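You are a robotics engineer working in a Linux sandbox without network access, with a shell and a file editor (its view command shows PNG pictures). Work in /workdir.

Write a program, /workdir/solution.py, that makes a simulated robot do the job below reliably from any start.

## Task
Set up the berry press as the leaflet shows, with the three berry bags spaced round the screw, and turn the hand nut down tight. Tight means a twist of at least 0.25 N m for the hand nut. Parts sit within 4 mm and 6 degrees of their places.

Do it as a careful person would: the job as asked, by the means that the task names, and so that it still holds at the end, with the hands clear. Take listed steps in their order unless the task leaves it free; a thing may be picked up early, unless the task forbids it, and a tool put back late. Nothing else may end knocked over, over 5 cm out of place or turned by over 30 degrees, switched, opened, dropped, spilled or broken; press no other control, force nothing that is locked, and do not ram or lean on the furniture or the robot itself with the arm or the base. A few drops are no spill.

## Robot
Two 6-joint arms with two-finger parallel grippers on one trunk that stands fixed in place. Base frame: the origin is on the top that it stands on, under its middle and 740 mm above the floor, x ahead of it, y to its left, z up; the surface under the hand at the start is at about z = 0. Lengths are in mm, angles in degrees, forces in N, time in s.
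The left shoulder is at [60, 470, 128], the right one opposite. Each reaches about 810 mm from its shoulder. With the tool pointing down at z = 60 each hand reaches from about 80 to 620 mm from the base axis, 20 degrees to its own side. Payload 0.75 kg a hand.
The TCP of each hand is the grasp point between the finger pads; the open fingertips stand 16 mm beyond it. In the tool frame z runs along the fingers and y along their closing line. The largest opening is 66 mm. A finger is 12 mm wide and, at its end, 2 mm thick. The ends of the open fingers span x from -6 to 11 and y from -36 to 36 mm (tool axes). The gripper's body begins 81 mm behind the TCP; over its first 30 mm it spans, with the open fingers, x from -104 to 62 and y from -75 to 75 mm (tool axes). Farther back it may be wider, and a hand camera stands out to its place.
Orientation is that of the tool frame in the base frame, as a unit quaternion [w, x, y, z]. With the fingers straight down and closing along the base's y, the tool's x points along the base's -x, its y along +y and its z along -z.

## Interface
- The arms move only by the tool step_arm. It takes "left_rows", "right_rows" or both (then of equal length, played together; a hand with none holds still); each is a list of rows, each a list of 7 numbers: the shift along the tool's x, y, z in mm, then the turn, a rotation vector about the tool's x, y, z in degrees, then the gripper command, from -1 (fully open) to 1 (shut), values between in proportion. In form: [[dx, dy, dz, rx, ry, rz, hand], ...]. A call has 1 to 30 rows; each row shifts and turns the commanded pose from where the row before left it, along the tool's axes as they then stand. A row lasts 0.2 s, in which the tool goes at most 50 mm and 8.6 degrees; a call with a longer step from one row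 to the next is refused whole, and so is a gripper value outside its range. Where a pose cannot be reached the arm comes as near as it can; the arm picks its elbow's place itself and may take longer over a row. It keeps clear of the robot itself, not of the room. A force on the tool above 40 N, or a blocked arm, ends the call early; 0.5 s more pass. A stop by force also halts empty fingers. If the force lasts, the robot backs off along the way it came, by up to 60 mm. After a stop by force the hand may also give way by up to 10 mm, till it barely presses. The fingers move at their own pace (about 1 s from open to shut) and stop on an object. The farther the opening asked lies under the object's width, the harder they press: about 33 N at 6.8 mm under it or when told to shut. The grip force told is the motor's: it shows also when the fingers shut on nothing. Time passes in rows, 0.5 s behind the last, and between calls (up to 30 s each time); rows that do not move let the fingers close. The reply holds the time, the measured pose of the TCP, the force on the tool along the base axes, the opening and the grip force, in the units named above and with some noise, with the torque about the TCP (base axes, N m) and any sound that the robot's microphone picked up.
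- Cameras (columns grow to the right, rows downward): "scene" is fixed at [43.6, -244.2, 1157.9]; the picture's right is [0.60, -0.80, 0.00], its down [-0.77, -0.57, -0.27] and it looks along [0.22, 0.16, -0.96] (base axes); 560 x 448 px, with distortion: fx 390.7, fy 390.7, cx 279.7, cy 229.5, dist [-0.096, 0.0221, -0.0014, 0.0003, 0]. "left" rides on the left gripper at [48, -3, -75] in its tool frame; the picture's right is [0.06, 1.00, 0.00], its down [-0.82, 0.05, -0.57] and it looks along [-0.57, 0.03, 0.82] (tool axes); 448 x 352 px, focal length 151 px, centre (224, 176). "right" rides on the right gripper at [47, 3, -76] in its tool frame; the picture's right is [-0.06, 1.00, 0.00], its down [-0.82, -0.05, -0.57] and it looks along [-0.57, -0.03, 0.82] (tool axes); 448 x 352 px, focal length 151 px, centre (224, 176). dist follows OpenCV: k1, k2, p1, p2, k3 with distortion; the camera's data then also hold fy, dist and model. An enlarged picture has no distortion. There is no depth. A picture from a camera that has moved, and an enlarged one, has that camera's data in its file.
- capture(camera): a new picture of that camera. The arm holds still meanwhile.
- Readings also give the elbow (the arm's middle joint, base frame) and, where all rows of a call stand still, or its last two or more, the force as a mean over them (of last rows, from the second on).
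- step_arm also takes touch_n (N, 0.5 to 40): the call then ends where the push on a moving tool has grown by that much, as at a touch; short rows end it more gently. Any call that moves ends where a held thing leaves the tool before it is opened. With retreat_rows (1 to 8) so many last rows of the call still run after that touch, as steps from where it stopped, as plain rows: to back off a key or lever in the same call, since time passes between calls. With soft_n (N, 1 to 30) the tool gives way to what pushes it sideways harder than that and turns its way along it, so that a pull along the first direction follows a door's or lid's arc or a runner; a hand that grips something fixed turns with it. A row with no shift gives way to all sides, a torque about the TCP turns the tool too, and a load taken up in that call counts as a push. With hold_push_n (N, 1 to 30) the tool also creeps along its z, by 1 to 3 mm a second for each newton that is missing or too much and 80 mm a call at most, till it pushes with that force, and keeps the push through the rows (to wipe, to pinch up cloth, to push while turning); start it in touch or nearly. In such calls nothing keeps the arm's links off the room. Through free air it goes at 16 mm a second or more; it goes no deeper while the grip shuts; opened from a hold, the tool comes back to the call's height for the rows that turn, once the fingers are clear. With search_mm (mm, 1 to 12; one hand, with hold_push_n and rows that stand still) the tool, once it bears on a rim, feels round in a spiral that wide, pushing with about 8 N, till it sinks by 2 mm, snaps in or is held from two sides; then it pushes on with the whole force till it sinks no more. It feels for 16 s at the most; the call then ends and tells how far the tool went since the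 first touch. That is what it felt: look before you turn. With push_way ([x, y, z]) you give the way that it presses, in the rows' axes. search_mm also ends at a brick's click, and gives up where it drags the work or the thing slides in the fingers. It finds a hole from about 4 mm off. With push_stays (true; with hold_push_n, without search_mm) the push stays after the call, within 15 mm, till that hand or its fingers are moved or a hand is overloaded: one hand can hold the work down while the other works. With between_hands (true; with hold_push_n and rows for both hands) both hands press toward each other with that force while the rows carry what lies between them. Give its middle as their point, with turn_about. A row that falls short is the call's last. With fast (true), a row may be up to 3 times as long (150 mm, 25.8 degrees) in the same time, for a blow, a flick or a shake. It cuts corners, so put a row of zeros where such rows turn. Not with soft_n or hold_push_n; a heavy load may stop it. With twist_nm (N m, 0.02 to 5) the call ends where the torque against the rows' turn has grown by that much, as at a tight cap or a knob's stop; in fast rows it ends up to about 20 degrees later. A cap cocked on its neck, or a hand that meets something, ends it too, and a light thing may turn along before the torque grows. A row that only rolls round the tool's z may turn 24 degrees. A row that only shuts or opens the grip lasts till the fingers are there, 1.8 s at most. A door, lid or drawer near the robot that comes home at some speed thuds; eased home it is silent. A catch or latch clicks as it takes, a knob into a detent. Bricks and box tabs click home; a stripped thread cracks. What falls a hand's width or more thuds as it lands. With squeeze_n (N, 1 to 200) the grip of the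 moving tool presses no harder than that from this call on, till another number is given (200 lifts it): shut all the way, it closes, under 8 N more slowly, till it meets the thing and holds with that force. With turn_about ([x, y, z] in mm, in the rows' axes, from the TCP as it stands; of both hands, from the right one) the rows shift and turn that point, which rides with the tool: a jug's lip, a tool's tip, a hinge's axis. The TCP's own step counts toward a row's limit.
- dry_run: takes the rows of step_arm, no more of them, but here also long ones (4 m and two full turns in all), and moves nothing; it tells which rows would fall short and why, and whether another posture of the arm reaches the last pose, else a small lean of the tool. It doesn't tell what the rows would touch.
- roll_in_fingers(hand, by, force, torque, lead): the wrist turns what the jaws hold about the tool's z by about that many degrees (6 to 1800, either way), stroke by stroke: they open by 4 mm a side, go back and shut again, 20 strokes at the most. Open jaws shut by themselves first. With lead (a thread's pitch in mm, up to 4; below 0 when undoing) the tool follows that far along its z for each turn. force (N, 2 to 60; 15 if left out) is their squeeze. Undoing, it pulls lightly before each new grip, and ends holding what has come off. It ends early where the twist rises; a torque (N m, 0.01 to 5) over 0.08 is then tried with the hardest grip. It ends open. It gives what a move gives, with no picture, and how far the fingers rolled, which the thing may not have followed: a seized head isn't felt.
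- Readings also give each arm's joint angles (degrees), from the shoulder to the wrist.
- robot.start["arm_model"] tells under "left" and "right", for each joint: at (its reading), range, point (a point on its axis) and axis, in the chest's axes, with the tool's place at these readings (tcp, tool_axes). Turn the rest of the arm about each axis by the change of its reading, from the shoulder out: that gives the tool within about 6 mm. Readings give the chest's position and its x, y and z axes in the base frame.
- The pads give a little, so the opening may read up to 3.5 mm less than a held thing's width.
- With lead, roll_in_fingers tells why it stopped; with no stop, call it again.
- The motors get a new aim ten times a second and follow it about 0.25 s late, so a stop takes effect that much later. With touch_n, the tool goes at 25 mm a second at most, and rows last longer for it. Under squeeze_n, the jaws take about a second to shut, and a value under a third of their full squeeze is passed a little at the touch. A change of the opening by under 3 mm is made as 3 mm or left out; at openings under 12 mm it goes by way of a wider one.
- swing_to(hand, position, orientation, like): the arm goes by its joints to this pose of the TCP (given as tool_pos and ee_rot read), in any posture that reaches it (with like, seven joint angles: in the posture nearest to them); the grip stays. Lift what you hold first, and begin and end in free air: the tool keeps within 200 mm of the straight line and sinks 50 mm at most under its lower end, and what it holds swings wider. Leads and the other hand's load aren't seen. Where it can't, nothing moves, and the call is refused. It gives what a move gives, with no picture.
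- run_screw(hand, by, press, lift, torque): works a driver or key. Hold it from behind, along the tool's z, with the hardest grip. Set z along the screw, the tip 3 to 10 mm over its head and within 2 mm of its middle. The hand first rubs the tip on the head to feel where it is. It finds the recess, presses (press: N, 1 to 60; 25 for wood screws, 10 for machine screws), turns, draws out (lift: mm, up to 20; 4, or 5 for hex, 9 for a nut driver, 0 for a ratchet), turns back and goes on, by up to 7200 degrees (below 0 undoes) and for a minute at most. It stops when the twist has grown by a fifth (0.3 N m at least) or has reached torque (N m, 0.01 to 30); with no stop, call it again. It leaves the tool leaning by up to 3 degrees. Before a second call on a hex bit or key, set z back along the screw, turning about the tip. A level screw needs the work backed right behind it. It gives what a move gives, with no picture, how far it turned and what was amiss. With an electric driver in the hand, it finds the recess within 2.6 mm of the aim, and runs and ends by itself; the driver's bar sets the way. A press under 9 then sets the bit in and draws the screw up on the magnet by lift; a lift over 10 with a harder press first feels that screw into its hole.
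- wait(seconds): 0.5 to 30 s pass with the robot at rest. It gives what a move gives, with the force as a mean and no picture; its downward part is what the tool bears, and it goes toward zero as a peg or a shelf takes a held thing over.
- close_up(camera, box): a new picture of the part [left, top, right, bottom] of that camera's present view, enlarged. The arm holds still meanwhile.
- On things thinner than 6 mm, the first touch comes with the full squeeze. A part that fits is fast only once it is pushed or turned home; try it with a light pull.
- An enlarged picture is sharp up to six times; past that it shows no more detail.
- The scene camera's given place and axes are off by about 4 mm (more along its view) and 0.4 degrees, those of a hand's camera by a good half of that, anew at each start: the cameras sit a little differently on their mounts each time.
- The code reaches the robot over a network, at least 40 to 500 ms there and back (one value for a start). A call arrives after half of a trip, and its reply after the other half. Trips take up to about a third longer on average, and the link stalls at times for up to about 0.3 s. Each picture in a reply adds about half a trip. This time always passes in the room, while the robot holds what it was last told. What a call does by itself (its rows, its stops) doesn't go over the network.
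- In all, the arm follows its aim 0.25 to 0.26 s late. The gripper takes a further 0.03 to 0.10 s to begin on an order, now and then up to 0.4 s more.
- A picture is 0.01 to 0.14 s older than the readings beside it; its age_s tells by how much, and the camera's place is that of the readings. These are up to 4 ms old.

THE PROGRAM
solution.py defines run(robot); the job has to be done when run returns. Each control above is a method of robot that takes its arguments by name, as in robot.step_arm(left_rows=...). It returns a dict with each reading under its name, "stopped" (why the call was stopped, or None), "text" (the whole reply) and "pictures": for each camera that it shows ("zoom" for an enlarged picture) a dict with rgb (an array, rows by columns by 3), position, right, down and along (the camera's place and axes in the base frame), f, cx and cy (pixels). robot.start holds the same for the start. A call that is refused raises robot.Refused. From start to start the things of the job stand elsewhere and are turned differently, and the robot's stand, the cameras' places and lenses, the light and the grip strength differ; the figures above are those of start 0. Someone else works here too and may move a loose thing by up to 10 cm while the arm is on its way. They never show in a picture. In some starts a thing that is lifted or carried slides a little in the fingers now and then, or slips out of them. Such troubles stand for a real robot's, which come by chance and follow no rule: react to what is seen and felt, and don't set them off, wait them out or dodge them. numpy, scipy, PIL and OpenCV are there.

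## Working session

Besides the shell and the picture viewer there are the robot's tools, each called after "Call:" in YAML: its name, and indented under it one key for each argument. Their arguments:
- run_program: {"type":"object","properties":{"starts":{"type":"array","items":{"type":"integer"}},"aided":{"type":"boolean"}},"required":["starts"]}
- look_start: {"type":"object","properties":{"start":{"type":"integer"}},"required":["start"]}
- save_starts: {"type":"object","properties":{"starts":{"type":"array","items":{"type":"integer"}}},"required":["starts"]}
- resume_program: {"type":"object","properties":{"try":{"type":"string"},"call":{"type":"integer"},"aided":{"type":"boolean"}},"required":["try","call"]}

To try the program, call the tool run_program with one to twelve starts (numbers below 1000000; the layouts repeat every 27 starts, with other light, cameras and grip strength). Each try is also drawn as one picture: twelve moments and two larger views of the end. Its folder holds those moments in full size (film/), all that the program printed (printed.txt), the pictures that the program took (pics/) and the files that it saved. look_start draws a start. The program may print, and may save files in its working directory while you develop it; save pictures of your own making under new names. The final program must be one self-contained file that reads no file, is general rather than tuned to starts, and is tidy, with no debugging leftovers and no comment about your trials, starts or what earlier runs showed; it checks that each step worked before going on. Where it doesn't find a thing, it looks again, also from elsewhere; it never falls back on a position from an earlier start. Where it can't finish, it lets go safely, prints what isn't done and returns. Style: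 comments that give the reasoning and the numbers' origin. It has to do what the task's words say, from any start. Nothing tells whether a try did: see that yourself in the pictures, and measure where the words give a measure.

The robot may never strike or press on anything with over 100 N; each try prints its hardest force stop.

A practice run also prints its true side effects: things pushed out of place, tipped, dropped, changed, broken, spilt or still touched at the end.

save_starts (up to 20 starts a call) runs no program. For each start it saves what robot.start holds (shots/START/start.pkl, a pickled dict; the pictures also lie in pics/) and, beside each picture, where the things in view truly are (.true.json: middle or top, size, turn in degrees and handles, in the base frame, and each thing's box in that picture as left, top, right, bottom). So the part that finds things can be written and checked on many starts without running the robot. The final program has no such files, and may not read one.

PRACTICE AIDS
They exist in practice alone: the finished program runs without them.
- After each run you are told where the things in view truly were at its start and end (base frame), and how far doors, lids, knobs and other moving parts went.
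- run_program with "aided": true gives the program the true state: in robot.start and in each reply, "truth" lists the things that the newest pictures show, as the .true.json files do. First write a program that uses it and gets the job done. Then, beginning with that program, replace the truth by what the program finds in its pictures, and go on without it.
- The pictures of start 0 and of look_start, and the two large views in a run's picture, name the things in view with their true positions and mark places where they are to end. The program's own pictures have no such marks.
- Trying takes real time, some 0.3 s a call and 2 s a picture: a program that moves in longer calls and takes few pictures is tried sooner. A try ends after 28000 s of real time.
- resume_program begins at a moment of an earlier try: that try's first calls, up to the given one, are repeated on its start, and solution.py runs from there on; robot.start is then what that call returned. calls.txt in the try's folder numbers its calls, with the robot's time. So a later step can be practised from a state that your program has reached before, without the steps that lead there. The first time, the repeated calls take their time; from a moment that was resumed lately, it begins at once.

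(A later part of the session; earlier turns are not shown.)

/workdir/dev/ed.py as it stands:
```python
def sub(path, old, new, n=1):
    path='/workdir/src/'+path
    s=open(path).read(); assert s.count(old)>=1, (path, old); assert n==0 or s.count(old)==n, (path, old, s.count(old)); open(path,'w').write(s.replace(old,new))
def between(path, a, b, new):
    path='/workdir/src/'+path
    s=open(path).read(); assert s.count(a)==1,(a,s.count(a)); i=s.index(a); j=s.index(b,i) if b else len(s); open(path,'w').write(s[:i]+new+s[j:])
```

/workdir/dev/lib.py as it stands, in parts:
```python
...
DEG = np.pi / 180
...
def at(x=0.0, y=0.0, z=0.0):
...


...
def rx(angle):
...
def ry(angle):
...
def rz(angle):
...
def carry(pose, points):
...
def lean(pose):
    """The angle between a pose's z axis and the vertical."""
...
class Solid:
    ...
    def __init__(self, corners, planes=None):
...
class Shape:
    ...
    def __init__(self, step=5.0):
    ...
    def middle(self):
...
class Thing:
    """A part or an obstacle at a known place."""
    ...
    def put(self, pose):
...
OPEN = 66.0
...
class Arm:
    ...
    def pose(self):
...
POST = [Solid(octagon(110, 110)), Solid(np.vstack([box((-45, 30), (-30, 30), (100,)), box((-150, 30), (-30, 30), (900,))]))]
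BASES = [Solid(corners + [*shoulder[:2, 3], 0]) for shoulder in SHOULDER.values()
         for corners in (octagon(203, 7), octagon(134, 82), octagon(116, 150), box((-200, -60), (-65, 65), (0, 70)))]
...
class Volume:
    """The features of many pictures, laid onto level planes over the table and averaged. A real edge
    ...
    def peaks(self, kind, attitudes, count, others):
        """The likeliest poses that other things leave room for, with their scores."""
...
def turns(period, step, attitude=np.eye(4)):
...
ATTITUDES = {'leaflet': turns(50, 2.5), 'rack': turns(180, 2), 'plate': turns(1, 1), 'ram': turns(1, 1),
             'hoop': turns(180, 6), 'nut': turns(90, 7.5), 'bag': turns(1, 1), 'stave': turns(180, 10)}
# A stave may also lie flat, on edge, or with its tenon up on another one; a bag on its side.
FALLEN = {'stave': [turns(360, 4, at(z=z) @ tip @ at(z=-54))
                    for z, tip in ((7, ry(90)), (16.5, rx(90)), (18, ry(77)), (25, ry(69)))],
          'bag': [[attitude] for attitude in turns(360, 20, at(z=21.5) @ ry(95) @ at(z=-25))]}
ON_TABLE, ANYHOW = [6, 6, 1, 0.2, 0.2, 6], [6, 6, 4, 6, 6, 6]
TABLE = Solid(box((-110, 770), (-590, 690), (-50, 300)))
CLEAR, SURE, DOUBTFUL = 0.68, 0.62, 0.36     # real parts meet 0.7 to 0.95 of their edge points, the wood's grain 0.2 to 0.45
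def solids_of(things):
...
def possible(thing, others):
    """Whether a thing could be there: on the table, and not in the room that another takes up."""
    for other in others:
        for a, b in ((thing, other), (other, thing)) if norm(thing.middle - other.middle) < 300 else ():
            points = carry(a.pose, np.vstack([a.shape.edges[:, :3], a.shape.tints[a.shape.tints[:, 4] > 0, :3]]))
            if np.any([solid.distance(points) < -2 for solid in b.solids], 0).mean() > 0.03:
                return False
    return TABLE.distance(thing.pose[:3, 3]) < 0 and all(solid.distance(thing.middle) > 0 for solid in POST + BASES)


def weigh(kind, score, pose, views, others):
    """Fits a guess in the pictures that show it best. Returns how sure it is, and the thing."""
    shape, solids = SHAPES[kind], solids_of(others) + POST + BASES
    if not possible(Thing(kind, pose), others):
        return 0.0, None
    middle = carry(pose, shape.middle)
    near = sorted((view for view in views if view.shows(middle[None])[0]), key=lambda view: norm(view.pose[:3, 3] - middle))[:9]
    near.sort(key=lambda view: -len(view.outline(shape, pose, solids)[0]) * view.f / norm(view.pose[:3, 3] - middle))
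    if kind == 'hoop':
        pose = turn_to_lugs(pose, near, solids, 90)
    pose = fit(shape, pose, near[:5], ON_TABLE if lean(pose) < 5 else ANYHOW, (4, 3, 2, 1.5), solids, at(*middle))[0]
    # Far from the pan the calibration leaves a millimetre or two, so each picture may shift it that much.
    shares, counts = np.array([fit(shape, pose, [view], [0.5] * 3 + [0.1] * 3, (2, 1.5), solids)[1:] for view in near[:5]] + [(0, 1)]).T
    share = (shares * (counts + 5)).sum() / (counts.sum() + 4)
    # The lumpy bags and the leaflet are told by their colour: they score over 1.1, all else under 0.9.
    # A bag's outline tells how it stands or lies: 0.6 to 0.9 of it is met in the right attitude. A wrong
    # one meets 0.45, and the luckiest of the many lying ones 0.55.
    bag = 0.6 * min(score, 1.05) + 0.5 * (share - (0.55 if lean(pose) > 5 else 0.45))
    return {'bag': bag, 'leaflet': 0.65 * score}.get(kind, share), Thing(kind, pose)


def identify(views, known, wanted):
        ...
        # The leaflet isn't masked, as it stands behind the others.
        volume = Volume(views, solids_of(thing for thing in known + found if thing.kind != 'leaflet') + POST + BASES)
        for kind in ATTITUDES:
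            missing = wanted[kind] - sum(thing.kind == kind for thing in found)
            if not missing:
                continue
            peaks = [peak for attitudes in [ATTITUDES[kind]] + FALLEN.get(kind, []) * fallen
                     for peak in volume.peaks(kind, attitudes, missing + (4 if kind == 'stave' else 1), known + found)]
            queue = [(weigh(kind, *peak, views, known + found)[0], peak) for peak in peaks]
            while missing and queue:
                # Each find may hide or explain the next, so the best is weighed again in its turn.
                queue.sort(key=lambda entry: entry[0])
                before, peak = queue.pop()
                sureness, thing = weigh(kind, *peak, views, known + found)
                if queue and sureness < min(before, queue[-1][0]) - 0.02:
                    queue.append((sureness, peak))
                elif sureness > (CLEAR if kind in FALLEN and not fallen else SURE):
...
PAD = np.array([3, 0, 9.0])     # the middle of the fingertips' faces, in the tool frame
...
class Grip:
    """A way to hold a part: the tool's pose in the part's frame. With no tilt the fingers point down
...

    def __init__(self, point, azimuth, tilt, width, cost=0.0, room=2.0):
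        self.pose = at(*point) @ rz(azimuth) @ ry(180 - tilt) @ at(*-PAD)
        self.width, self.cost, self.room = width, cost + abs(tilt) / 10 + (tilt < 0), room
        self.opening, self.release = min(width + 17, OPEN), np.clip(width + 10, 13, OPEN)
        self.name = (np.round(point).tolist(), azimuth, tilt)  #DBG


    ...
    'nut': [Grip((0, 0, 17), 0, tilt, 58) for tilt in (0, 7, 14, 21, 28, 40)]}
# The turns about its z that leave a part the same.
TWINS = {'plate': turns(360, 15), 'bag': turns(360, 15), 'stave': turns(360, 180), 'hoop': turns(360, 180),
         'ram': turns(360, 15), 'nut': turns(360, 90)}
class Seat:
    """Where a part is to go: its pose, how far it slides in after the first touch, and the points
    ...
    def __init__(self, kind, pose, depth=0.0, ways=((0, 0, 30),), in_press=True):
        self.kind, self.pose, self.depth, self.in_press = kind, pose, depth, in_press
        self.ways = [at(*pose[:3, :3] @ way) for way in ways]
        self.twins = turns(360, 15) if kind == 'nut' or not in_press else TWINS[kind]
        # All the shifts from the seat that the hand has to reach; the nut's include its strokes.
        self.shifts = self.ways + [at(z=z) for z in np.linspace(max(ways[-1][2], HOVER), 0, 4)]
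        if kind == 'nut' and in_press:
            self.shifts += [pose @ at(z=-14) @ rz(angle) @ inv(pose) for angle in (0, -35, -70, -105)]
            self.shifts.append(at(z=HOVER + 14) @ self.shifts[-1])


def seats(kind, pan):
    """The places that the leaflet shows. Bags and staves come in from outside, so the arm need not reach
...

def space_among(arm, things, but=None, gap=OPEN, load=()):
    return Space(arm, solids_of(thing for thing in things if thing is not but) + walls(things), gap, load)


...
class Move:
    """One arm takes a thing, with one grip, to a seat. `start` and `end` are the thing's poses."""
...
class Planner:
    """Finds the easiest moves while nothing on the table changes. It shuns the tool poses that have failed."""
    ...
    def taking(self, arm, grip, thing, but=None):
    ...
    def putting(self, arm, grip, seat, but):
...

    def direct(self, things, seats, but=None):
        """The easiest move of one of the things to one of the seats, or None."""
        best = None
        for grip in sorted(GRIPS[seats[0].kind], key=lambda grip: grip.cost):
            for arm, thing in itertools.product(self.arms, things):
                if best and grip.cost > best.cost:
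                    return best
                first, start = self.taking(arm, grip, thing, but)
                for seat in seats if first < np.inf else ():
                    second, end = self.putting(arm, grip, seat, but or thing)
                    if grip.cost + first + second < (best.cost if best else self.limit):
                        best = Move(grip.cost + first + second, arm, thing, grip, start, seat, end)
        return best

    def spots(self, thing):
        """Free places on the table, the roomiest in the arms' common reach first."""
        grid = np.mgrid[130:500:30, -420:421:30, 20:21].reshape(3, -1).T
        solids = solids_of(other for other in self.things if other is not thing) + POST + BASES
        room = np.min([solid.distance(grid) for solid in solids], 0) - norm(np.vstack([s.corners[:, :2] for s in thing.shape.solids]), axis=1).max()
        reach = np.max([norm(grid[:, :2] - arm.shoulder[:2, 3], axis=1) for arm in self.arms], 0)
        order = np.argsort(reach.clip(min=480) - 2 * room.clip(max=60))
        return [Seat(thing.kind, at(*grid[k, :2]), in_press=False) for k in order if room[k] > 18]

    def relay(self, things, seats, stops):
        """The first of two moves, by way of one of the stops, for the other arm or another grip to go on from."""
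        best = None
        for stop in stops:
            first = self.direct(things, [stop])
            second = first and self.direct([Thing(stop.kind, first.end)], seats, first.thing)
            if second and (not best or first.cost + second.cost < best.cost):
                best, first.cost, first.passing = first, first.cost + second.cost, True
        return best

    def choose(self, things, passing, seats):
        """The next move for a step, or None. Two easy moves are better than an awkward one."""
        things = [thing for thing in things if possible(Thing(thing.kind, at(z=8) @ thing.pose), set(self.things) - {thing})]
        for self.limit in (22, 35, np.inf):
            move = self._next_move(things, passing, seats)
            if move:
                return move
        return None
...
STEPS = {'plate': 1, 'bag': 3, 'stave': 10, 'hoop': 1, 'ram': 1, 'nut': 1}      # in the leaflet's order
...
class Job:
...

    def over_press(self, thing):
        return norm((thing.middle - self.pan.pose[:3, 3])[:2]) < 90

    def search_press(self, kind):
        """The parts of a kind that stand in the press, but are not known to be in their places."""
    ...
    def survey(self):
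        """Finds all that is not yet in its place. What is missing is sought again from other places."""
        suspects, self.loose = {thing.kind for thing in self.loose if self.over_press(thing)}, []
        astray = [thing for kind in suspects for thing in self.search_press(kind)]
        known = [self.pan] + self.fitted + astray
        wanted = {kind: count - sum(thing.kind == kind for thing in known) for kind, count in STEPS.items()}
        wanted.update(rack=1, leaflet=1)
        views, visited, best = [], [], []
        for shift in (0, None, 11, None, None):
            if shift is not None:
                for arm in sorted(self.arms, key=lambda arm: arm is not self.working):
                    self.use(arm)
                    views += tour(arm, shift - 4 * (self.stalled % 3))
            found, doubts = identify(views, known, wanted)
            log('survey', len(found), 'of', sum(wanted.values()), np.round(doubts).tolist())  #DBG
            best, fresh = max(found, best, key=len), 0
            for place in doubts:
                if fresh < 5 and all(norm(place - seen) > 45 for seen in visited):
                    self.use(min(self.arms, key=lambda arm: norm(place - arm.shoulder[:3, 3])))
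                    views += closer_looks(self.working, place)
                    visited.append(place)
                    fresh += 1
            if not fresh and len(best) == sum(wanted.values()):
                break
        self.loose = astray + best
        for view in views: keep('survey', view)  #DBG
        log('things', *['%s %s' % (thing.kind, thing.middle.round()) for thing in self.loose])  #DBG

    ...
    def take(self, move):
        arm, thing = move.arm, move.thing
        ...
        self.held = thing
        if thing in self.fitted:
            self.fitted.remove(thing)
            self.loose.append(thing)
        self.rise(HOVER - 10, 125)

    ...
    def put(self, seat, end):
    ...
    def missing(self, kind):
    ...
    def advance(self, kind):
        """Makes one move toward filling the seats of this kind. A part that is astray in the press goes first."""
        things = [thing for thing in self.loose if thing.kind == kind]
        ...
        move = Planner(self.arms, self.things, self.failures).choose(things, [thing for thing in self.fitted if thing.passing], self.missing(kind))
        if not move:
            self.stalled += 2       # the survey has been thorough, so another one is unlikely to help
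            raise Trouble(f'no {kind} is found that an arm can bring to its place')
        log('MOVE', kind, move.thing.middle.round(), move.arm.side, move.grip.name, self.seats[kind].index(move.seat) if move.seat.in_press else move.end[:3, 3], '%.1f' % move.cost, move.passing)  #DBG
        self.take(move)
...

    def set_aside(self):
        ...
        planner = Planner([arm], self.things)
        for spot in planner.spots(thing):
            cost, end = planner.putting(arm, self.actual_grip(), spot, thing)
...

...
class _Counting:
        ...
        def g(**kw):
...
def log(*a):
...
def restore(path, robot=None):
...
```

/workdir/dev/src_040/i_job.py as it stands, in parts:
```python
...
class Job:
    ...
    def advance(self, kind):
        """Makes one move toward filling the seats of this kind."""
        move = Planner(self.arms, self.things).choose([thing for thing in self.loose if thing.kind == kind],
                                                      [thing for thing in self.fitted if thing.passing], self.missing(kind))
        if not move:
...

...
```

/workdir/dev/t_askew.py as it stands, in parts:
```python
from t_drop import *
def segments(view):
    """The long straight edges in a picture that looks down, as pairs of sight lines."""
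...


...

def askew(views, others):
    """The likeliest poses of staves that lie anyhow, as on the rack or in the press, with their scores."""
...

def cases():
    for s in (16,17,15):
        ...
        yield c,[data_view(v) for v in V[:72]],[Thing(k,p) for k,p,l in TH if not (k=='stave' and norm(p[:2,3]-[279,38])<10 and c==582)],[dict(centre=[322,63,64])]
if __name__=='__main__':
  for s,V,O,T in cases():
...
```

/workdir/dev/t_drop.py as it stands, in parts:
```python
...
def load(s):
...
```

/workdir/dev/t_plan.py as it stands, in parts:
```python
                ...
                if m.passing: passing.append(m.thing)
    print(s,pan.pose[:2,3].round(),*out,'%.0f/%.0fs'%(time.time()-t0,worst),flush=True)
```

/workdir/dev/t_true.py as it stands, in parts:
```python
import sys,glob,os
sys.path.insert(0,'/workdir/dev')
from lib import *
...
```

```bash
cd /workdir/dev; cat > /tmp/e2.py <<'EOF'
import sys; sys.path.insert(0,'/workdir/dev')
from ed import *
s=open('/workdir/dev/t_askew.py').read()
new=s[s.index('def segments'):s.index('def cases')].replace('def askew(','def askew_staves(')
sub('g_survey.py','def weigh(kind',new.rstrip('\n')+'''


def raised_bags(views, others):
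    """The same for bags. Their colour tells where they are, but not how they lie."""
    places = Volume(views, POST + BASES).peaks('bag', [at(z=z) for z in range(12, 60, 8)], 2, others)
    return [(score, place @ attitudes[0]) for score, place in places for attitudes in [ATTITUDES['bag']] + FALLEN['bag']]


def weigh(kind''')
sub('g_survey.py','''            if np.any([solid.distance(points) < -2 for solid in b.solids], 0).mean() > 0.03:
''','''            # A thing may dip into the pan's trough or the rack's slots, which their solids fill.
            if np.any([solid.distance(points) < -2 for solid in b.solids], 0).mean() > (0.15 if b.kind in ('pan', 'rack') else 0.03):
''')
sub('g_survey.py','(-110, 770)','(-110, 745)')
sub('g_survey.py','ON_TABLE if lean(pose) < 5 else ANYHOW','ON_TABLE if lean(pose) < 5 > pose[2, 3] else ANYHOW')
sub('g_survey.py','''            queue = [(weigh(''','''            if fallen and kind in FALLEN:
                peaks += askew_staves(views, known + found)[:16] if kind == 'stave' else raised_bags(views, known + found)
            queue = [(weigh(''')

between('h_plan.py','    def __init__(self, point, azimuth','# The turns about its z','''    def __init__(self, point, azimuth, tilt, width, cost=0.0, room=2.0, play=17):
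        self.pose = at(*point) @ rz(azimuth) @ ry(180 - tilt) @ at(*-PAD)
        self.width, self.cost, self.room = width, cost + abs(tilt) / 10 + (tilt < 0), room
        self.opening, self.release = min(width + play, OPEN), np.clip(width + 10, 13, OPEN)
        self.name = (np.round(point).tolist(), azimuth, tilt, play)  #DBG


STEEP, FLAT = (0, 10, 20, 30, -10, -20, -30), (45, 60, 75, 90, -45, -60, -75, -90)
LAST_RESORT = 36        # the cost of a grip that serves only to get a fallen part out of a tight place
GRIPS = {
    # Tilted, so that the screw comes up through the hub beside the gripper's body.
    'plate': [Grip((0, 0, 13.5), 0, tilt, 25, abs(tilt - 42) / 8) for tilt in (35, 42, 50, 57)],
    'bag': [Grip((0, 0, 31), 0, tilt, 43) for tilt in STEEP + (45, -45)] + [Grip((0, 0, 26), 0, tilt, 43) for tilt in (60, 90)],
    # By the wide faces, high enough to keep the inner finger above the bags. One that lies flat shows
    # only its narrow faces, and the fingertips must stay off the table. Lower down where the top is hemmed in.
    'stave': [Grip((0, 0, 79), 90, tilt, 14) for tilt in STEEP] + [Grip((0, 0, 79), 0, tilt, 33, 6) for tilt in (0, 25, -25)]
             + [Grip((0, 0, z), 90, tilt, 14, cost) for tilt in FLAT for z, cost in ((79, 0), (52, 4))]
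             + [Grip((-4.5 * np.sign(tilt), 0, z), 0, tilt, 33, cost) for tilt in FLAT for z, cost in ((72, 1), (50, 5))],
    # By the wall, where the inner finger comes between two tenons; best with a lug on the camera's side.
    'hoop': [Grip(carry(rz(angle), [74.1, 0, 11.5]), angle + side, tilt, 4.2, 2 * (angle * side < 0), -0.5)
             for angle in (-72, -36, 36, 72) for side in (-90, 90) for tilt in (0, 10, 20, -10, -20)],
    'ram': [Grip((0, 0, 46), 0, tilt, 38) for tilt in STEEP + (40, 50)],
    'nut': [Grip((0, 0, 17), 0, tilt, 58) for tilt in (0, 7, 14, 21, 28, 40)]}
for tilt, side in itertools.product((45, 67, 90, 113, 135), (-1, 1)):
    GRIPS['bag'].append(Grip((-4 * side, 0, 25), 0, side * tilt, 43, LAST_RESORT, 0, 9))
    for z in (12, 30, 50, 80):
        GRIPS['stave'] += [Grip((0, -14 * side, z), 90, side * tilt, 14, LAST_RESORT + abs(z - 46) / 10, 0, 9),
                           Grip((-5 * side, 0, z), 0, side * tilt, 33, LAST_RESORT + abs(z - 46) / 10, 0, 9)]
''')
sub('h_plan.py','''        self.ways = [at(*pose[:3, :3] @ way) for way in ways]
        self.twins = turns(360, 15) if kind == 'nut' or not in_press else TWINS[kind]
''','''        self.ways = [at(*pose[:3, :3] @ way if in_press else way) for way in ways]
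        self.twins = turns(360, 15) if kind == 'nut' or not in_press and lean(pose) < 5 else TWINS[kind]
''')
between('h_plan.py','    def direct(self','','''    def direct(self, things, seats, but=None):
        """The easiest move of one of the things to one of the seats, or None."""
        best = None
        for grip in sorted(GRIPS[things[0].kind], key=lambda grip: grip.cost) if things and seats else ():
            for arm, thing in itertools.product(self.arms, things):
                if grip.cost > (best.cost if best else self.limit):
                    return best
                first, start = self.taking(arm, grip, thing, but)
                for seat in seats if first < np.inf else ():
                    second, end = self.putting(arm, grip, seat, but or thing)
                    if grip.cost + first + second < (best.cost if best else self.limit):
                        best = Move(grip.cost + first + second, arm, thing, grip, start, seat, end)
        return best

    def spots(self, thing, count, lying=False, shun=()):
        """Free places on the table where a thing can stand or lie, the roomiest in the arms' common reach first."""
        attitudes = turns(360, 45, RESTS[thing.kind][0]) + turns(360, 45, RESTS[thing.kind][-1]) if lying else [np.eye(4)]
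        grid = np.mgrid[130:500:30, -420:421:30, 20:21].reshape(3, -1).T
        solids = solids_of(other for other in self.things if other is not thing) + POST + BASES
        size = max(norm(carry(attitudes[0], solid.corners)[:, :2], axis=1).max() for solid in thing.shape.solids)
        room = np.min([solid.distance(grid) for solid in solids], 0) - size
        reach = np.max([norm(grid[:, :2] - arm.shoulder[:2, 3], axis=1) for arm in self.arms], 0)
        places = []
        for k in np.argsort(reach.clip(min=480) - 2 * room.clip(max=60)):
            if room[k] > 18 and all(norm(grid[k] - place) > 50 for place in places) and all(norm(grid[k] - other.middle) > 170 for other in shun):
                places.append(grid[k])
        return [Seat(thing.kind, at(*place[:2]) @ attitude, in_press=False) for place in places[:count] for attitude in attitudes]

    def relay(self, things, seats, stops):
        """The first of two moves, by way of one of the stops, for the other arm or another grip to go on from."""
        best = None
        for stop in stops:
            first = self.direct(things, [stop])
            second = first and self.direct([Thing(stop.kind, first.end)], seats, first.thing)
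            if second and (not best or first.cost + second.cost < best.cost):
                best, first.cost, first.passing = first, first.cost + second.cost, True
        return best

    def toward(self, things, seats):
        """Fallen parts go first, as they need much room beside their seat. Then the hardest seat is
        served, while its neighbours are still empty; if need be, by way of the table."""
        moves = [self.direct([thing for thing in things if not thing.passing], [seat]) for seat in seats]
        hard, passing = [seat for seat, move in zip(seats, moves) if not move], [thing for thing in things if thing.passing]
        return (self.direct(passing, hard) or self.direct(passing, seats)
                or self.direct([thing for thing in things if lean(thing.pose) > 5], seats)
                or hard and things and self.relay(things, hard, self.spots(things[0], 12))
                or max(filter(None, moves), key=lambda move: move.cost, default=None))

    def shift(self, things, seats):
        """Lays a fallen part in the open, turned so that it can be set upright from there."""
        for thing in things:
            stops = self.spots(thing, 3, lying=True) if thing.kind in RESTS and lean(thing.pose) > 5 else []
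            move = self.relay([thing], seats, stops) or self.relay([thing], self.spots(thing, 3), stops)
            if move:
                return move
        return None

    def remove(self, things, shun):
        """Takes the first of these things that can be had out of the way."""
        for thing in things:
            move = self.direct([thing], self.spots(thing, 12, shun=shun))
            if move or thing.kind in RESTS and (move := self.direct([thing], self.spots(thing, 3, True, shun))):
                return move
        return None

    def choose(self, loose, seats):
        """The next move toward filling these seats, or None. What is astray in the press goes first. Two easy
        moves are better than an awkward one. Where a part cannot be had at all, its neighbours make room."""
        kind, pan = seats[0].kind, self.things[0]
        free = [thing for thing in loose if thing.kind in GRIPS and possible(Thing(thing.kind, at(z=8) @ thing.pose), set(loose) - {thing})]
        astray = [thing for thing in loose if over(pan, thing)]
        wanted = [thing for thing in astray if thing.kind == kind] or [thing for thing in loose if thing.kind == kind]
        things = [thing for thing in wanted if thing in free]
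        strays = [thing for thing in astray if thing in free and thing.kind != kind]

        def distance(thing):
            return min((norm(thing.middle - other.middle) for other in wanted if other is not thing), default=np.inf)

        neighbours = sorted((thing for thing in free if distance(thing) < 150), key=distance)
        for self.limit in (22, 35, np.inf):
            move = self.remove(strays, [pan]) or self.toward(things, seats)
            if not move and self.limit > 22:
                move = self.shift(things, seats) or self.remove(neighbours, wanted)
            if move:
                return move
        return None
''')
sub('h_plan.py','def space_among(','''def over(pan, thing):
    return norm((thing.middle - pan.pose[:3, 3])[:2]) < 110


def space_among(''')
between('g_survey.py','# A stave may also lie flat','ON_TABLE, ANYHOW','''# A stave may also lie flat, on edge, or with its tenon up on another one; a bag on its side.
RESTS = {'stave': [at(z=z) @ tip @ at(z=-54) for z, tip in ((7, ry(90)), (18, ry(77)), (25, ry(69)), (16.5, rx(90)))],
         'bag': [at(z=21.5) @ ry(95) @ at(z=-25)]}
FALLEN = {'stave': [turns(360, 4, rest) for rest in RESTS['stave']], 'bag': [[attitude] for attitude in turns(360, 20, *RESTS['bag'])]}
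''')
sub('i_job.py','''    def over_press(self, thing):
        return norm((thing.middle - self.pan.pose[:3, 3])[:2]) < 90

''','')
sub('i_job.py','if self.over_press(thing)}, []','if over(self.pan, thing)}, []')
between('i_job.py','        """Makes one move toward filling','        if not move:','''        """Makes one move toward filling the seats of this kind."""
        move = Planner(self.arms, self.things, self.failures).choose(self.loose, self.missing(kind))
''')
sub('i_job.py','''        if thing in self.fitted:
            self.fitted.remove(thing)
            self.loose.append(thing)
''','')
sub('i_job.py',"log('MOVE', kind,","log('MOVE', move.thing.kind,")
sub('i_job.py','planner.spots(thing):','planner.spots(thing, 30):')
EOF
python3 /tmp/e2.py; cd ..; ./build.sh dev/x_none.py; cd dev; cat > t_cov.py <<'EOF'
from lib import *
import glob
LAY={}
for f in sorted(glob.glob('../runs/04[0789]*/ck_00.pkl')+glob.glob('../runs/039*/ck_00.pkl')): LAY[int(f.split('start')[1].split('/')[0])]=f
def setup(s):
    job=restore(LAY[s]); pan=Thing('pan',job.pan.pose)
    return job.arms,pan,[Thing(t.kind,t.pose) for t in job.loose]
def tag(m,S): return '%s%s%s%s%d:%.0f%s'%(m.thing.kind[0].upper() if m.thing.kind!=S[0].kind else '',m.arm.side[0],S.index(m.seat) if m.seat.in_press else 'T' if lean(m.end)<5 else 'L','n' if m.grip.width==33 else 't',m.grip.name[2],m.cost,'>'*m.passing)
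def play(arms,pan,S,fitted,loose,kinds,states=None,until=None):
    out=[]; worst=0
    for kind in kinds:
        while True:
            free=[x for x in S[kind] if x not in [t.seat for t in fitted]]
            if not free: break
            if until and until(): return True,out,worst
            t1=time.time(); m=Planner(arms,[pan]+fitted+loose).choose(loose,free); worst=max(worst,time.time()-t1)
            if not m or len(out)>35: out.append('FAIL%s'%[S[kind].index(x) for x in free]); return False,out,worst
            if states is not None: states.append((kind,[copy.copy(t) for t in fitted],[copy.copy(t) for t in loose],loose.index(m.thing)))
            out.append(tag(m,S[kind])); m.thing.put(m.end); m.thing.seat=m.seat; m.thing.passing=m.passing
            if m.seat.in_press: loose.remove(m.thing); fitted.append(m.thing)
    return True,out,worst
if __name__=='__main__':
  for s in [int(a) for a in sys.argv[1:]] or sorted(LAY):
    arms,pan,loose=setup(s); S={k:seats(k,pan.pose) for k in STEPS}; t0=time.time(); states=[]
    ok,out,worst=play(arms,pan,S,[],loose,STEPS,states)
    print(s,len(out),*out,'%.0f/%.0fs'%(time.time()-t0,worst),flush=True)
    pickle.dump([(k,[(t.kind,t.pose,S[t.kind].index(t.seat)) for t in F],[(t.kind,t.pose) for t in L],i) for k,F,L,i in states],open('states%d.pkl'%s,'wb'))
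EOF
(python3 t_cov.py 0 1 2 3 4 5 6 7 8 9 > /tmp/o1 2>&1 &); python3 t_cov.py 10 11 12 13 14 15 16 17 18; sleep 20; cat /tmp/o1
```

```text
2012 solution.py
10 21 r0t35:13 l2t20:3 r1t20:2 r0t20:2 l7t20:4 r0t10:5 lTt0:1> r8t0:1 r4t45:8 lTt0:0> r5t0:0 r3t45:10 lTt0:1> r1t0:0 lTt0:1> r2t0:1 l6t30:8 l9t20:4 r0t0:12 r0t0:0 r0t0:1 8/1s
11 18 r0t35:13 r1t20:2 l2t20:2 l0t20:3 r3t30:5 lTt0:2> r4t10:2 l2t30:4 l5t30:4 l7n75:15 l0t0:3 l6t10:2 l1t10:4 l9t0:0 l8t20:6 r0t0:11 r0t20:2 r0t28:4 5/1s
12 17 r0t35:11 l1t10:6 l2t20:3 l0t20:3 l2t75:9 l3t20:4 l4t20:3 l0t0:3 l7t0:2 l6t0:1 l5t0:1 l1t0:1 l8t0:1 l9t0:1 r0t20:17 l0t20:4 l0t0:0 3/1s
13 17 r0t35:12 r1t20:3 l2t20:2 l0t20:3 l0n75:14 l3t20:4 l4t20:3 l7t0:2 l6t0:1 l5t0:1 l2t0:1 l1t0:1 l8t0:1 l9t0:1 r0t20:18 r0t40:4 l0t0:2 3/1s
14 21 r0t35:12 l2t30:3 r1t20:3 r0t20:4 r7t0:3 r0t0:3 r3t30:5 r4t30:8 lTt0:0> r5t0:0 lTt0:1> r2t0:0 lTt0:1> r8t0:1 lTt0:1> r1t0:1 l9t30:10 l6t30:9 r0t0:11 r0t0:1 r0t0:0 8/1s
15 17 r0t35:13 l1t10:8 l0t30:4 l2t-30:5 r3t20:4 l0t0:3 l4t20:3 l7t0:2 l2t0:1 l6t0:1 l5t0:1 l1t0:1 l8t30:4 r9t30:14 r0t0:11 r0t30:3 r0t28:5 3/1s
16 18 r0t35:13 r1t20:2 l2t20:3 l0t20:3 r4t45:9 lTt0:2> r3t0:2 l2t30:4 l5t30:4 l0t0:3 l7t0:2 l6t10:2 l1t10:2 l9t0:1 l8t0:1 r0t0:14 r0t20:2 r0t28:5 4/1s
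17 21 r0t35:12 l2t20:3 r1t20:2 l0t30:4 r7t10:4 r0t20:6 r4t-30:7 lTt0:0> r5t0:0 l6t30:8 r3t45:8 lTt0:1> r1t0:0 lTt0:1> r8t0:1 lTt0:1> r2t0:1 l9t20:4 r0t0:12 r0t0:1 r0t0:1 7/1s
18 19 r0t35:11 l2t20:2 r1t20:2 l0t20:3 lTt0:3> r4t20:3 lTt0:3> r3t10:3 l2t30:5 l5t30:4 l0t0:3 l7t0:2 l1t10:2 l6t10:2 l9t0:1 l8t0:1 r0t0:11 r0t30:3 l0t28:5 6/1s
0 17 r0t35:12 r1t30:3 l2t20:2 l0t20:2 l0t10:5 r3t20:4 r4t20:6 l5t45:5 r2t30:4 l1t20:6 l7t10:3 l6t20:4 l9t10:2 l8t0:2 r0t0:12 r0t0:0 r0t0:0 3/1s
1 18 r0t35:13 lTt0:2> r1t20:2 l2t20:2 l0t20:4 l5t30:3 r3t10:3 r4t20:4 l2t30:4 l0t0:3 l7t0:2 l6t10:2 l1t10:2 l9t0:1 l8t0:1 r0t0:11 r0t20:2 l0t28:4 6/3s
2 20 r0t35:12 l1t20:3 r0t20:4 l2t20:2 l7n45:10 l5n45:6 l3t20:5 lTt0:2> r1t20:2 lTt0:8> r2t30:8 l0t45:10 l9t20:3 l4t10:2 l6t0:1 lTt75:18> l8t0:1 r0t10:14 r0t30:3 l0t28:4 6/1s
3 15 r0t35:12 r1t45:5 l2t20:2 l0t20:3 l3t20:5 l4t30:4 l0t0:3 l7t0:2 l5t0:1 l6t0:1 l2t0:1 l1t0:1 l8t0:1 l9t0:1 FAIL[0] 2/1s
4 17 r0t35:13 l2t20:2 r1t20:2 l0t20:3 r3t10:3 l4t75:12 l2t30:4 l0t0:3 l5t20:3 l7t0:2 l1t10:2 l6t0:2 l9t0:1 l8t20:6 r0t0:11 r0t10:2 r0t21:4 4/1s
5 19 r0t35:12 l2t20:2 r0t20:2 lTt0:2> r1t20:2 l4t75:14 lTt0:2> r3t0:2 l2t30:4 l5t20:3 l0t0:3 l7t0:2 l6t0:2 l1t10:2 l9t0:1 l8t0:1 r0t0:12 r0t20:2 l0t21:4 7/2s
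6 18 r0t35:12 r1t-30:5 l0t20:2 l2t20:3 r4t45:15 lTt0:3> r3t0:3 l2t30:4 l5t20:3 l0t0:3 l7t0:2 l6t10:2 l1t10:3 l9t0:1 l8t0:1 r0t0:12 r0t20:2 l0t28:5 5/1s
7 17 r0t35:12 r1t20:2 l0t20:2 l2t20:2 r3t30:5 l4t75:11 r2t45:5 l0t0:4 l5t30:4 l7n90:18 l1t20:4 l6t10:2 l9t0:1 l8t0:1 r0t0:11 r0t0:0 r0t0:1 4/1s
8 18 r0t35:13 r1t20:2 l0t20:2 l2t20:3 l7n60:12 l3t60:11 l4t30:4 l0t0:3 l2t10:1 l5t0:1 l6t0:1 l1t0:1 l9t0:1 lTn-45:8> l8t0:1 r0t0:11 r0t20:2 l0t0:3 6/2s
9 20 r0t35:12 l2t20:2 lTt0:2> r1t20:2 l0t20:3 l5t30:3 r0t0:3 r3t30:5 lTt0:1> r2t0:0 lTt0:2> r4t10:2 l1t20:3 l7t0:2 l6t10:2 l9t0:1 l8t10:5 r0t0:11 r0t20:3 r0t28:5 8/3s
```

```bash
cd /workdir/dev; grep -E "MOVE hoop" ../runs/039_start3/log.txt; cat > /tmp/t.py <<'EOF'
import sys; sys.path.insert(0,'/workdir/dev')
from t_cov import *
arms,pan,loose=setup(3); S={k:seats(k,pan.pose) for k in STEPS}; fitted=[]
play(arms,pan,S,fitted,loose,['plate','bag','stave'])
print(pan.pose[:2,3],[(t.kind,t.middle.round()) for t in loose])
h=[t for t in loose if t.kind=='hoop'][0]; P=Planner(arms,[pan]+fitted+loose)
for a in arms:
  print(a.side,[(g.name[1:3],round(P.taking(a,g,h)[0],1),round(P.putting(a,g,S['hoop'][0],h)[0],1)) for g in GRIPS['hoop'] if P.taking(a,g,h)[0]<99 or P.putting(a,g,S['hoop'][0],h)[0]<99])
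print([s.pose[:2,3] for s in P.spots(h,12)])
EOF
python3 /tmp/t.py
```

```text
[989 1277 1412] MOVE hoop [ 224. -290.    9.] right ([60.0, 44.0, 12.0], 126, 20) 0 15.7 False
[334.43  83.79] [('leaflet', array([651., 272., 128.])), ('rack', array([370., 370.,  11.])), ('ram', array([538., -44.,  29.])), ('nut', array([137., -31.,  12.]))]Traceback (most recent call last):
  File "/tmp/t.py", line 6, in <module>
    h=[t for t in loose if t.kind=='hoop'][0]; P=Planner(arms,[pan]+fitted+loose)
      ~~~~~~~~~~~~~~~~~~~~~~~~~~~~~~~~~~~~^^^
IndexError: list index out of range
```

```bash
cd /workdir/dev; cat > t_cov2.py <<'EOF'
from t_cov import *
def fall(rng,t,others,far):
    for _ in range(200):
        rest=RESTS[t.kind][rng.choice([0,-1])]; yaw=rng.uniform(0,360)
        d=rng.uniform(10,far)*np.array([np.cos(yaw*DEG),np.sin(yaw*DEG)])+rng.normal(0,25,2)
        n=Thing(t.kind,at(*t.middle[:2]+d)@rz(yaw+rng.normal(0,30))@(rest if t.kind=='bag' or rest[2,0]<-.5 else rz(90)@rest))
        pts=carry(n.pose,n.shape.edges[:,:3]) if t.kind=='stave' else n.solids[0].corners
        if all((s.distance(pts)>0).all() for s in solids_of(others)+POST+BASES) and possible(n,others): return n
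def case(s,seed):
    rng=np.random.default_rng(seed*100+s); arms,pan,_=setup(s); S={k:seats(k,pan.pose) for k in STEPS}
    ST=[x for x in pickle.load(open('states%d.pkl'%s,'rb')) if x[0] in('bag','stave')]
    kind,F,L,i=ST[rng.integers(len(ST))] if seed%2 else ST[rng.integers(3)]
    fitted=[Thing(k,p) for k,p,j in F]
    for t,(k,p,j) in zip(fitted,F): t.seat=S[k][j]
    loose=[Thing(k,p) for k,p in L]; t=loose.pop(i); new=[fall(rng,t,loose+[pan],100 if kind=='stave' else 50)]
    near=[o for o in loose if o.kind=='stave' and lean(o.pose)<5 and norm(o.middle-t.middle)<130]
    if near and rng.random()<.4:
        o=near[rng.integers(len(near))]; loose.remove(o); new.append(fall(rng,o,loose+[pan]+new,60))
    return arms,pan,S,fitted,loose+new,new,kind
if __name__=='__main__':
  n=bad=0
  for seed in range(int(sys.argv[1]),int(sys.argv[2])):
    for s in sorted(LAY):
        arms,pan,S,fitted,loose,new,kind=case(s,seed); where=[(t.kind[0],t.middle.round().astype(int).tolist()) for t in new]; t0=time.time()
        ok,out,worst=play(arms,pan,S,fitted,loose,['bag','stave'],until=lambda:all(lean(t.pose)<5 for t in new))
        n+=1; bad+=not ok
        if not ok or any('L' in o or o[0] in 'SBNRH' for o in out): print(seed,s,where,*out,'%.0f/%.0fs'%(time.time()-t0,worst),flush=True)
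  print(bad,'of',n)
EOF
(timeout 550 python3 t_cov2.py 0 4 > /tmp/o1 2>&1 &); timeout 550 python3 t_cov2.py 4 8; sleep 10; cat /tmp/o1
```

```text
4 1 [('b', [126, -3, 22])] lTt0:2> r1t20:2 l2t20:2 NrTt21:4 SlTt0:0 r0t90:14 6/3s
4 4 [('b', [198, 264, 22]), ('s', [305, 198, 16])] l0t60:11 r3t10:3 l4t75:12 l2t30:4 l0t0:3 l5t20:3 l7t0:2 l1t10:2 l6t0:2 l9t-20:4 lLt67:56> lTt-30:7> 9/7s
4 6 [('b', [276, 325, 22])] SlTt0:0 SlTt0:1 SlTt0:0 l2t67:51 1/0s
4 8 [('b', [135, 271, 22])] l0t20:2 lLt90:23> l2t-45:13 5/4s
4 14 [('b', [38, 98, 22])] SlTt0:0 lLt113:63> l0t60:7 8/8s
4 15 [('b', [217, 367, 22])] l0t-30:5 SlTt0:0 l2t60:10 1/1s
4 16 [('b', [268, 345, 22])] l2t20:3 SlTt0:0 lLt90:19> r0t60:7 6/5s
4 17 [('b', [86, 72, 22])] l2t20:3 lTt-10:4> r0t20:2 SrTt-20:3 SlTt0:0 lLt113:55> r1t-45:6 15/9s
5 10 [('s', [463, -123, 16])] r4t45:8 lTt0:0> r5t0:0 r3t60:10 l6t30:8 r2t45:8 l8t45:7 l0t20:6 lTt0:1> r9t0:1 rLt-90:68> lTt-30:8> 10/4s
6 2 [('b', [94, 60, 22])] r0t20:4 l1t20:3 lLt90:21> l2t60:8 6/5s
6 3 [('b', [147, 218, 22])] l1t10:8 l2t20:3 lLt90:18> l0t60:6 6/5s
6 7 [('b', [-66, 141, 22])] lLt-90:53> l2t60:7 10/10s
6 8 [('b', [121, 217, 22]), ('s', [92, 302, 16])] l0t20:2 lLt90:23> l2t-45:13 l2t60:8 6/5s
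6 9 [('b', [145, 113, 22])] lTt0:2> r0t20:2 SlTt0:1 SlTt0:1 lLt90:22> r1t-45:8 10/5s
6 10 [('b', [144, 108, 22]), ('s', [119, -20, 7])] l0t60:7 r1t20:2 r0t10:5 r4t45:8 r3t60:10 lTt0:1> r1t0:1 lTt0:1> r2t0:1 l8n45:7 l5t45:6 l7t20:4 l6t30:9 rLn-90:43> l9n90:20 7/1s
6 11 [('b', [246, 196, 22]), ('s', [165, 176, 7])] SlTt0:0 SlLn-90:23 SlTt0:0 l0t-45:10 r3n90:14 1/0s
6 14 [('b', [97, 105, 22])] SlTt0:0 lLt90:19> l0t60:7 5/5s
6 15 [('b', [57, 343, 22])] lLt135:70> l2t90:14 9/9s
6 16 [('b', [274, 278, 22]), ('s', [199, 399, 7])] l2t20:3 SlTt0:0 lLt90:19> r0t60:7 r3n45:6 r4t30:9 l2t30:4 l5t30:4 l0t0:3 l7t0:2 l6t10:2 l1t10:2 l9t0:1 lLn-90:98> lTn60:15> 15/5s
6 17 [('b', [229, 96, 22])] lTt-10:4> r0t20:2 SlTt0:0 lLt90:18> r1t-45:6 10/5s
6 18 [('b', [96, -5, 22])] l2t20:2 lTt0:2> r0t20:2 NrTt0:1 r1t-45:49 4/2s
7 1 [('b', [161, 9, 22]), ('s', [110, 82, 7])] r1t90:11 l2t20:2 l0t20:4 r3t20:4 lTt0:2> r4t10:2 l2t30:4 l5t30:4 l0t0:3 l7t0:2 l6t10:2 l1t10:2 l9t0:1 lLn-90:35> lTn60:15> 9/3s
7 3 [('s', [520, 86, 7])] RrTt20:3 lLn90:112> lTn75:15> 5/3s
7 4 [('s', [272, 339, 7])] l7t0:2 l1t10:2 l6t0:2 l9t-20:4 lLn90:35> lTn60:14> 5/4s
7 5 [('b', [227, 105, 22]), ('s', [252, 196, 7])] lLt90:22> r1t60:7 l7n60:14 6/5s
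7 6 [('s', [471, 310, 16]), ('s', [519, 255, 16])] l8t-30:8 l1t-10:7 lLt90:22> lTt-30:7> 3/2s
7 7 [('s', [430, 339, 16]), ('s', [432, 146, 16])] l8t-30:7 l4t75:14 l9n90:21 l2t45:7 l0t0:4 l5t30:4 l1t20:4 l7t0:3 lLt-90:18> lTt-30:8> 6/3s
7 13 [('s', [323, 543, 7])] l7t0:2 l6t0:1 l5t0:1 l2t0:1 l1t0:1 l8t0:1 lLn-90:32> rTn60:14> 6/3s
0 of 76
0 0 [('b', [467, 139, 22])] lLt90:20> r0t-45:6 3/3s
0 2 [('b', [82, 344, 22]), ('s', [82, 259, 16])] SlLt-90:11 SlTn45:9 lLt-113:70> l2t60:11 l7n45:6 l6t60:12 16/13s
0 3 [('b', [214, 375, 22])] SlTt0:0 SlTt0:0 l0t60:12 2/1s
0 5 [('b', [227, 226, 22])] lLt90:18> r1t60:7 5/5s
0 7 [('b', [-26, 151, 22]), ('s', [92, 172, 7])] SlTn60:13 lLt-90:53> l2t60:7 11/9s
0 10 [('b', [179, -57, 22])] SlTt0:0 l0t-45:7 1/1s
0 11 [('b', [78, 64, 22]), ('s', [108, 137, 7])] r1t30:3 l2t20:2 SlTn75:14 SlTt0:0 l0t67:52 3/1s
0 16 [('b', [271, 352, 22])] l2t20:3 SlTt0:0 lLt90:19> r0t60:7 6/5s
1 3 [('s', [462, 217, 7])] l5t0:1 l6t0:1 l2t0:1 l1t0:1 l8t0:1 lLn-90:32> lTn60:15> 5/3s
1 12 [('b', [235, 354, 22])] SlTt0:0 l0t60:11 1/0s
1 13 [('s', [-5, 356, 7])] l3t20:4 l4t20:3 l0t0:3 l7t0:2 l6t0:1 l5t0:1 l2t0:1 l1t0:1 l8t0:1 lLn113:129> rTn60:14> 7/4s
2 2 [('b', [106, 28, 22])] r0t20:4 l1t20:3 SlTt0:0 lLt113:54> r2t-45:6 12/11s
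2 7 [('b', [40, 77, 22])] r1t60:12 l0t20:2 SlTt0:0 lLt-113:57> l2t-45:7 12/10s
2 8 [('b', [229, 233, 22])] SlTt0:0 l2t-45:7 1/0s
2 9 [('b', [124, 39, 22])] lTt0:2> r0t20:2 SlTt0:1 r1t90:18 4/3s
2 18 [('b', [69, 98, 22])] lTt0:2> r0t20:2 lLt-90:53> r1t-45:6 11/8s
3 1 [('b', [55, 235, 22]), ('s', [197, 137, 7])] lLt90:20> l0t-45:6 l5t30:3 r3t10:3 l7n60:13 3/2s
3 3 [('s', [227, 219, 16])] l0t0:3 l7t0:2 l5t0:1 l6t0:1 l2t0:1 l1t0:1 l8t0:1 lLt-90:19> lTt-30:8> 4/2s
3 6 [('s', [493, 254, 7])] l1t10:2 l9t0:1 lLn-90:34> lTn60:15> 4/2s
3 10 [('b', [181, -102, 22])] rLt90:17> r0t-45:7 4/4s
3 11 [('s', [207, 386, 7])] lTt0:2> r4t10:2 l2t30:4 l5t30:4 l7n75:15 l0t0:3 l6t10:4 l1t10:2 l8t20:5 lLn-90:60> l9n90:26 5/2s
3 13 [('s', [231, 435, 16]), ('s', [281, 526, 16])] l3t-75:17 l4t20:3 l7t0:2 l6t0:1 l5t0:1 l2t0:1 l1t0:1 l8t0:1 lLt-90:26> rTt-30:7> 5/3s
3 17 [('s', [231, -164, 16])] r0t20:6 r4t-30:7 r3t45:8 lTt0:1> r1t0:0 lTt0:1> r2t0:1 l8n45:8 l5t45:6 l7t20:4 l6t30:9 NrTt0:1 rLt135:64> lTt-45:8> 9/4s
0 of 76
```

```bash
cd /workdir/dev; cat > /tmp/e3.py <<'EOF'
import sys; sys.path.insert(0,'/workdir/dev')
from ed import *
sub('h_plan.py','''        for grip in sorted(GRIPS[things[0].kind], key=lambda grip: grip.cost) if things and seats else ():
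            for arm, thing in itertools.product(self.arms, things):
                if grip.cost > (best.cost if best else self.limit):
''','''        for grip in sorted(GRIPS[things[0].kind], key=lambda grip: grip.cost) if things and seats else ():
            for arm, thing in itertools.product(self.arms, things):
                if grip.cost > (best.cost if best else self.limit) or grip.cost > LAST_RESORT and seats[0].in_press:
''')
sub('h_plan.py','in (22, 35, np.inf)','in (22, 35, 65, np.inf)')
EOF
python3 /tmp/e3.py; cd ..; dev/mk.sh 049_start16 dropped "job.survey(); job.carry_on(); job.let_go(); robot.capture(camera='scene'); log('END')"
```

```text
2020 solution.py
[279 477 424] CHECKPOINT dropped 279
```

Call:
resume_program:
  try: "049_start16"
  call: 279
  aided: true

```text
start 16: the program ran to its end; ended at 2100 s after 864 calls; force stops 0; side effects: none; picture: runs/050_start16/film.png
truly, at the start (base frame, mm): press pan middle [330.0, 0.0, 85.0], turned -90.0 degrees; drain plate middle [615.0, -316.0, 10.0], turned -29.0 degrees; berry bag middle [129.0, 34.0, 25.0], turned -125.0 degrees; berry bag middle [216.0, 226.0, 25.0], turned -108.0 degrees; berry bag middle [259.0, 300.0, 25.0], turned 156.0 degrees; stave middle [196.0, 164.0, 54.0], turned 107.0 degrees; stave middle [228.0, 399.0, 54.0], turned 32.0 degrees; stave middle [198.0, 314.0, 54.0], turned -137.0 degrees; stave middle [488.0, 230.0, 54.0], turned -100.0 degrees; stave middle [275.0, 168.0, 54.0], turned 138.0 degrees; stave middle [486.0, 115.0, 54.0], turned -83.0 degrees; stave middle [289.0, 404.0, 54.0], turned -116.0 degrees; stave middle [365.0, 487.0, 54.0], turned -88.0 degrees; stave middle [484.0, 4.0, 54.0], turned 58.0 degrees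; stave middle [510.0, 331.0, 54.0], turned 142.0 degrees; hoop middle [215.0, -339.0, 8.0], turned -75.0 degrees
truly, at the end (base frame, mm): press pan middle [331.0, 0.0, 85.0], turned -90.0 degrees; drain plate middle [341.0, 0.0, 56.0], turned -44.0 degrees; berry bag middle [360.0, -31.0, 74.0], turned -152.0 degrees; berry bag middle [359.0, 33.0, 74.0], turned -150.0 degrees; berry bag middle [307.0, 2.0, 74.0], turned 71.0 degrees; stave middle [362.0, -63.0, 84.0], turned -72.0 degrees; stave middle [274.0, 1.0, 84.0], turned 0.0 degrees; stave middle [395.0, -39.0, 84.0], turned 144.0 degrees; stave middle [407.0, 0.0, 84.0], turned -180.0 degrees; stave middle [362.0, 64.0, 84.0], turned 72.0 degrees; stave middle [320.0, -63.0, 84.0], turned -108.0 degrees; stave middle [320.0, 64.0, 84.0], turned -72.0 degrees; stave middle [287.0, 40.0, 84.0], turned 144.0 degrees; stave middle [287.0, -39.0, 84.0], turned 36.0 degrees; stave middle [395.0, 39.0, 84.0], turned 36.0 degrees; hoop middle [342.0, 1.0, 128.0], turned 90.0 degrees
Mishap: the stave is not seen where it should be.
```

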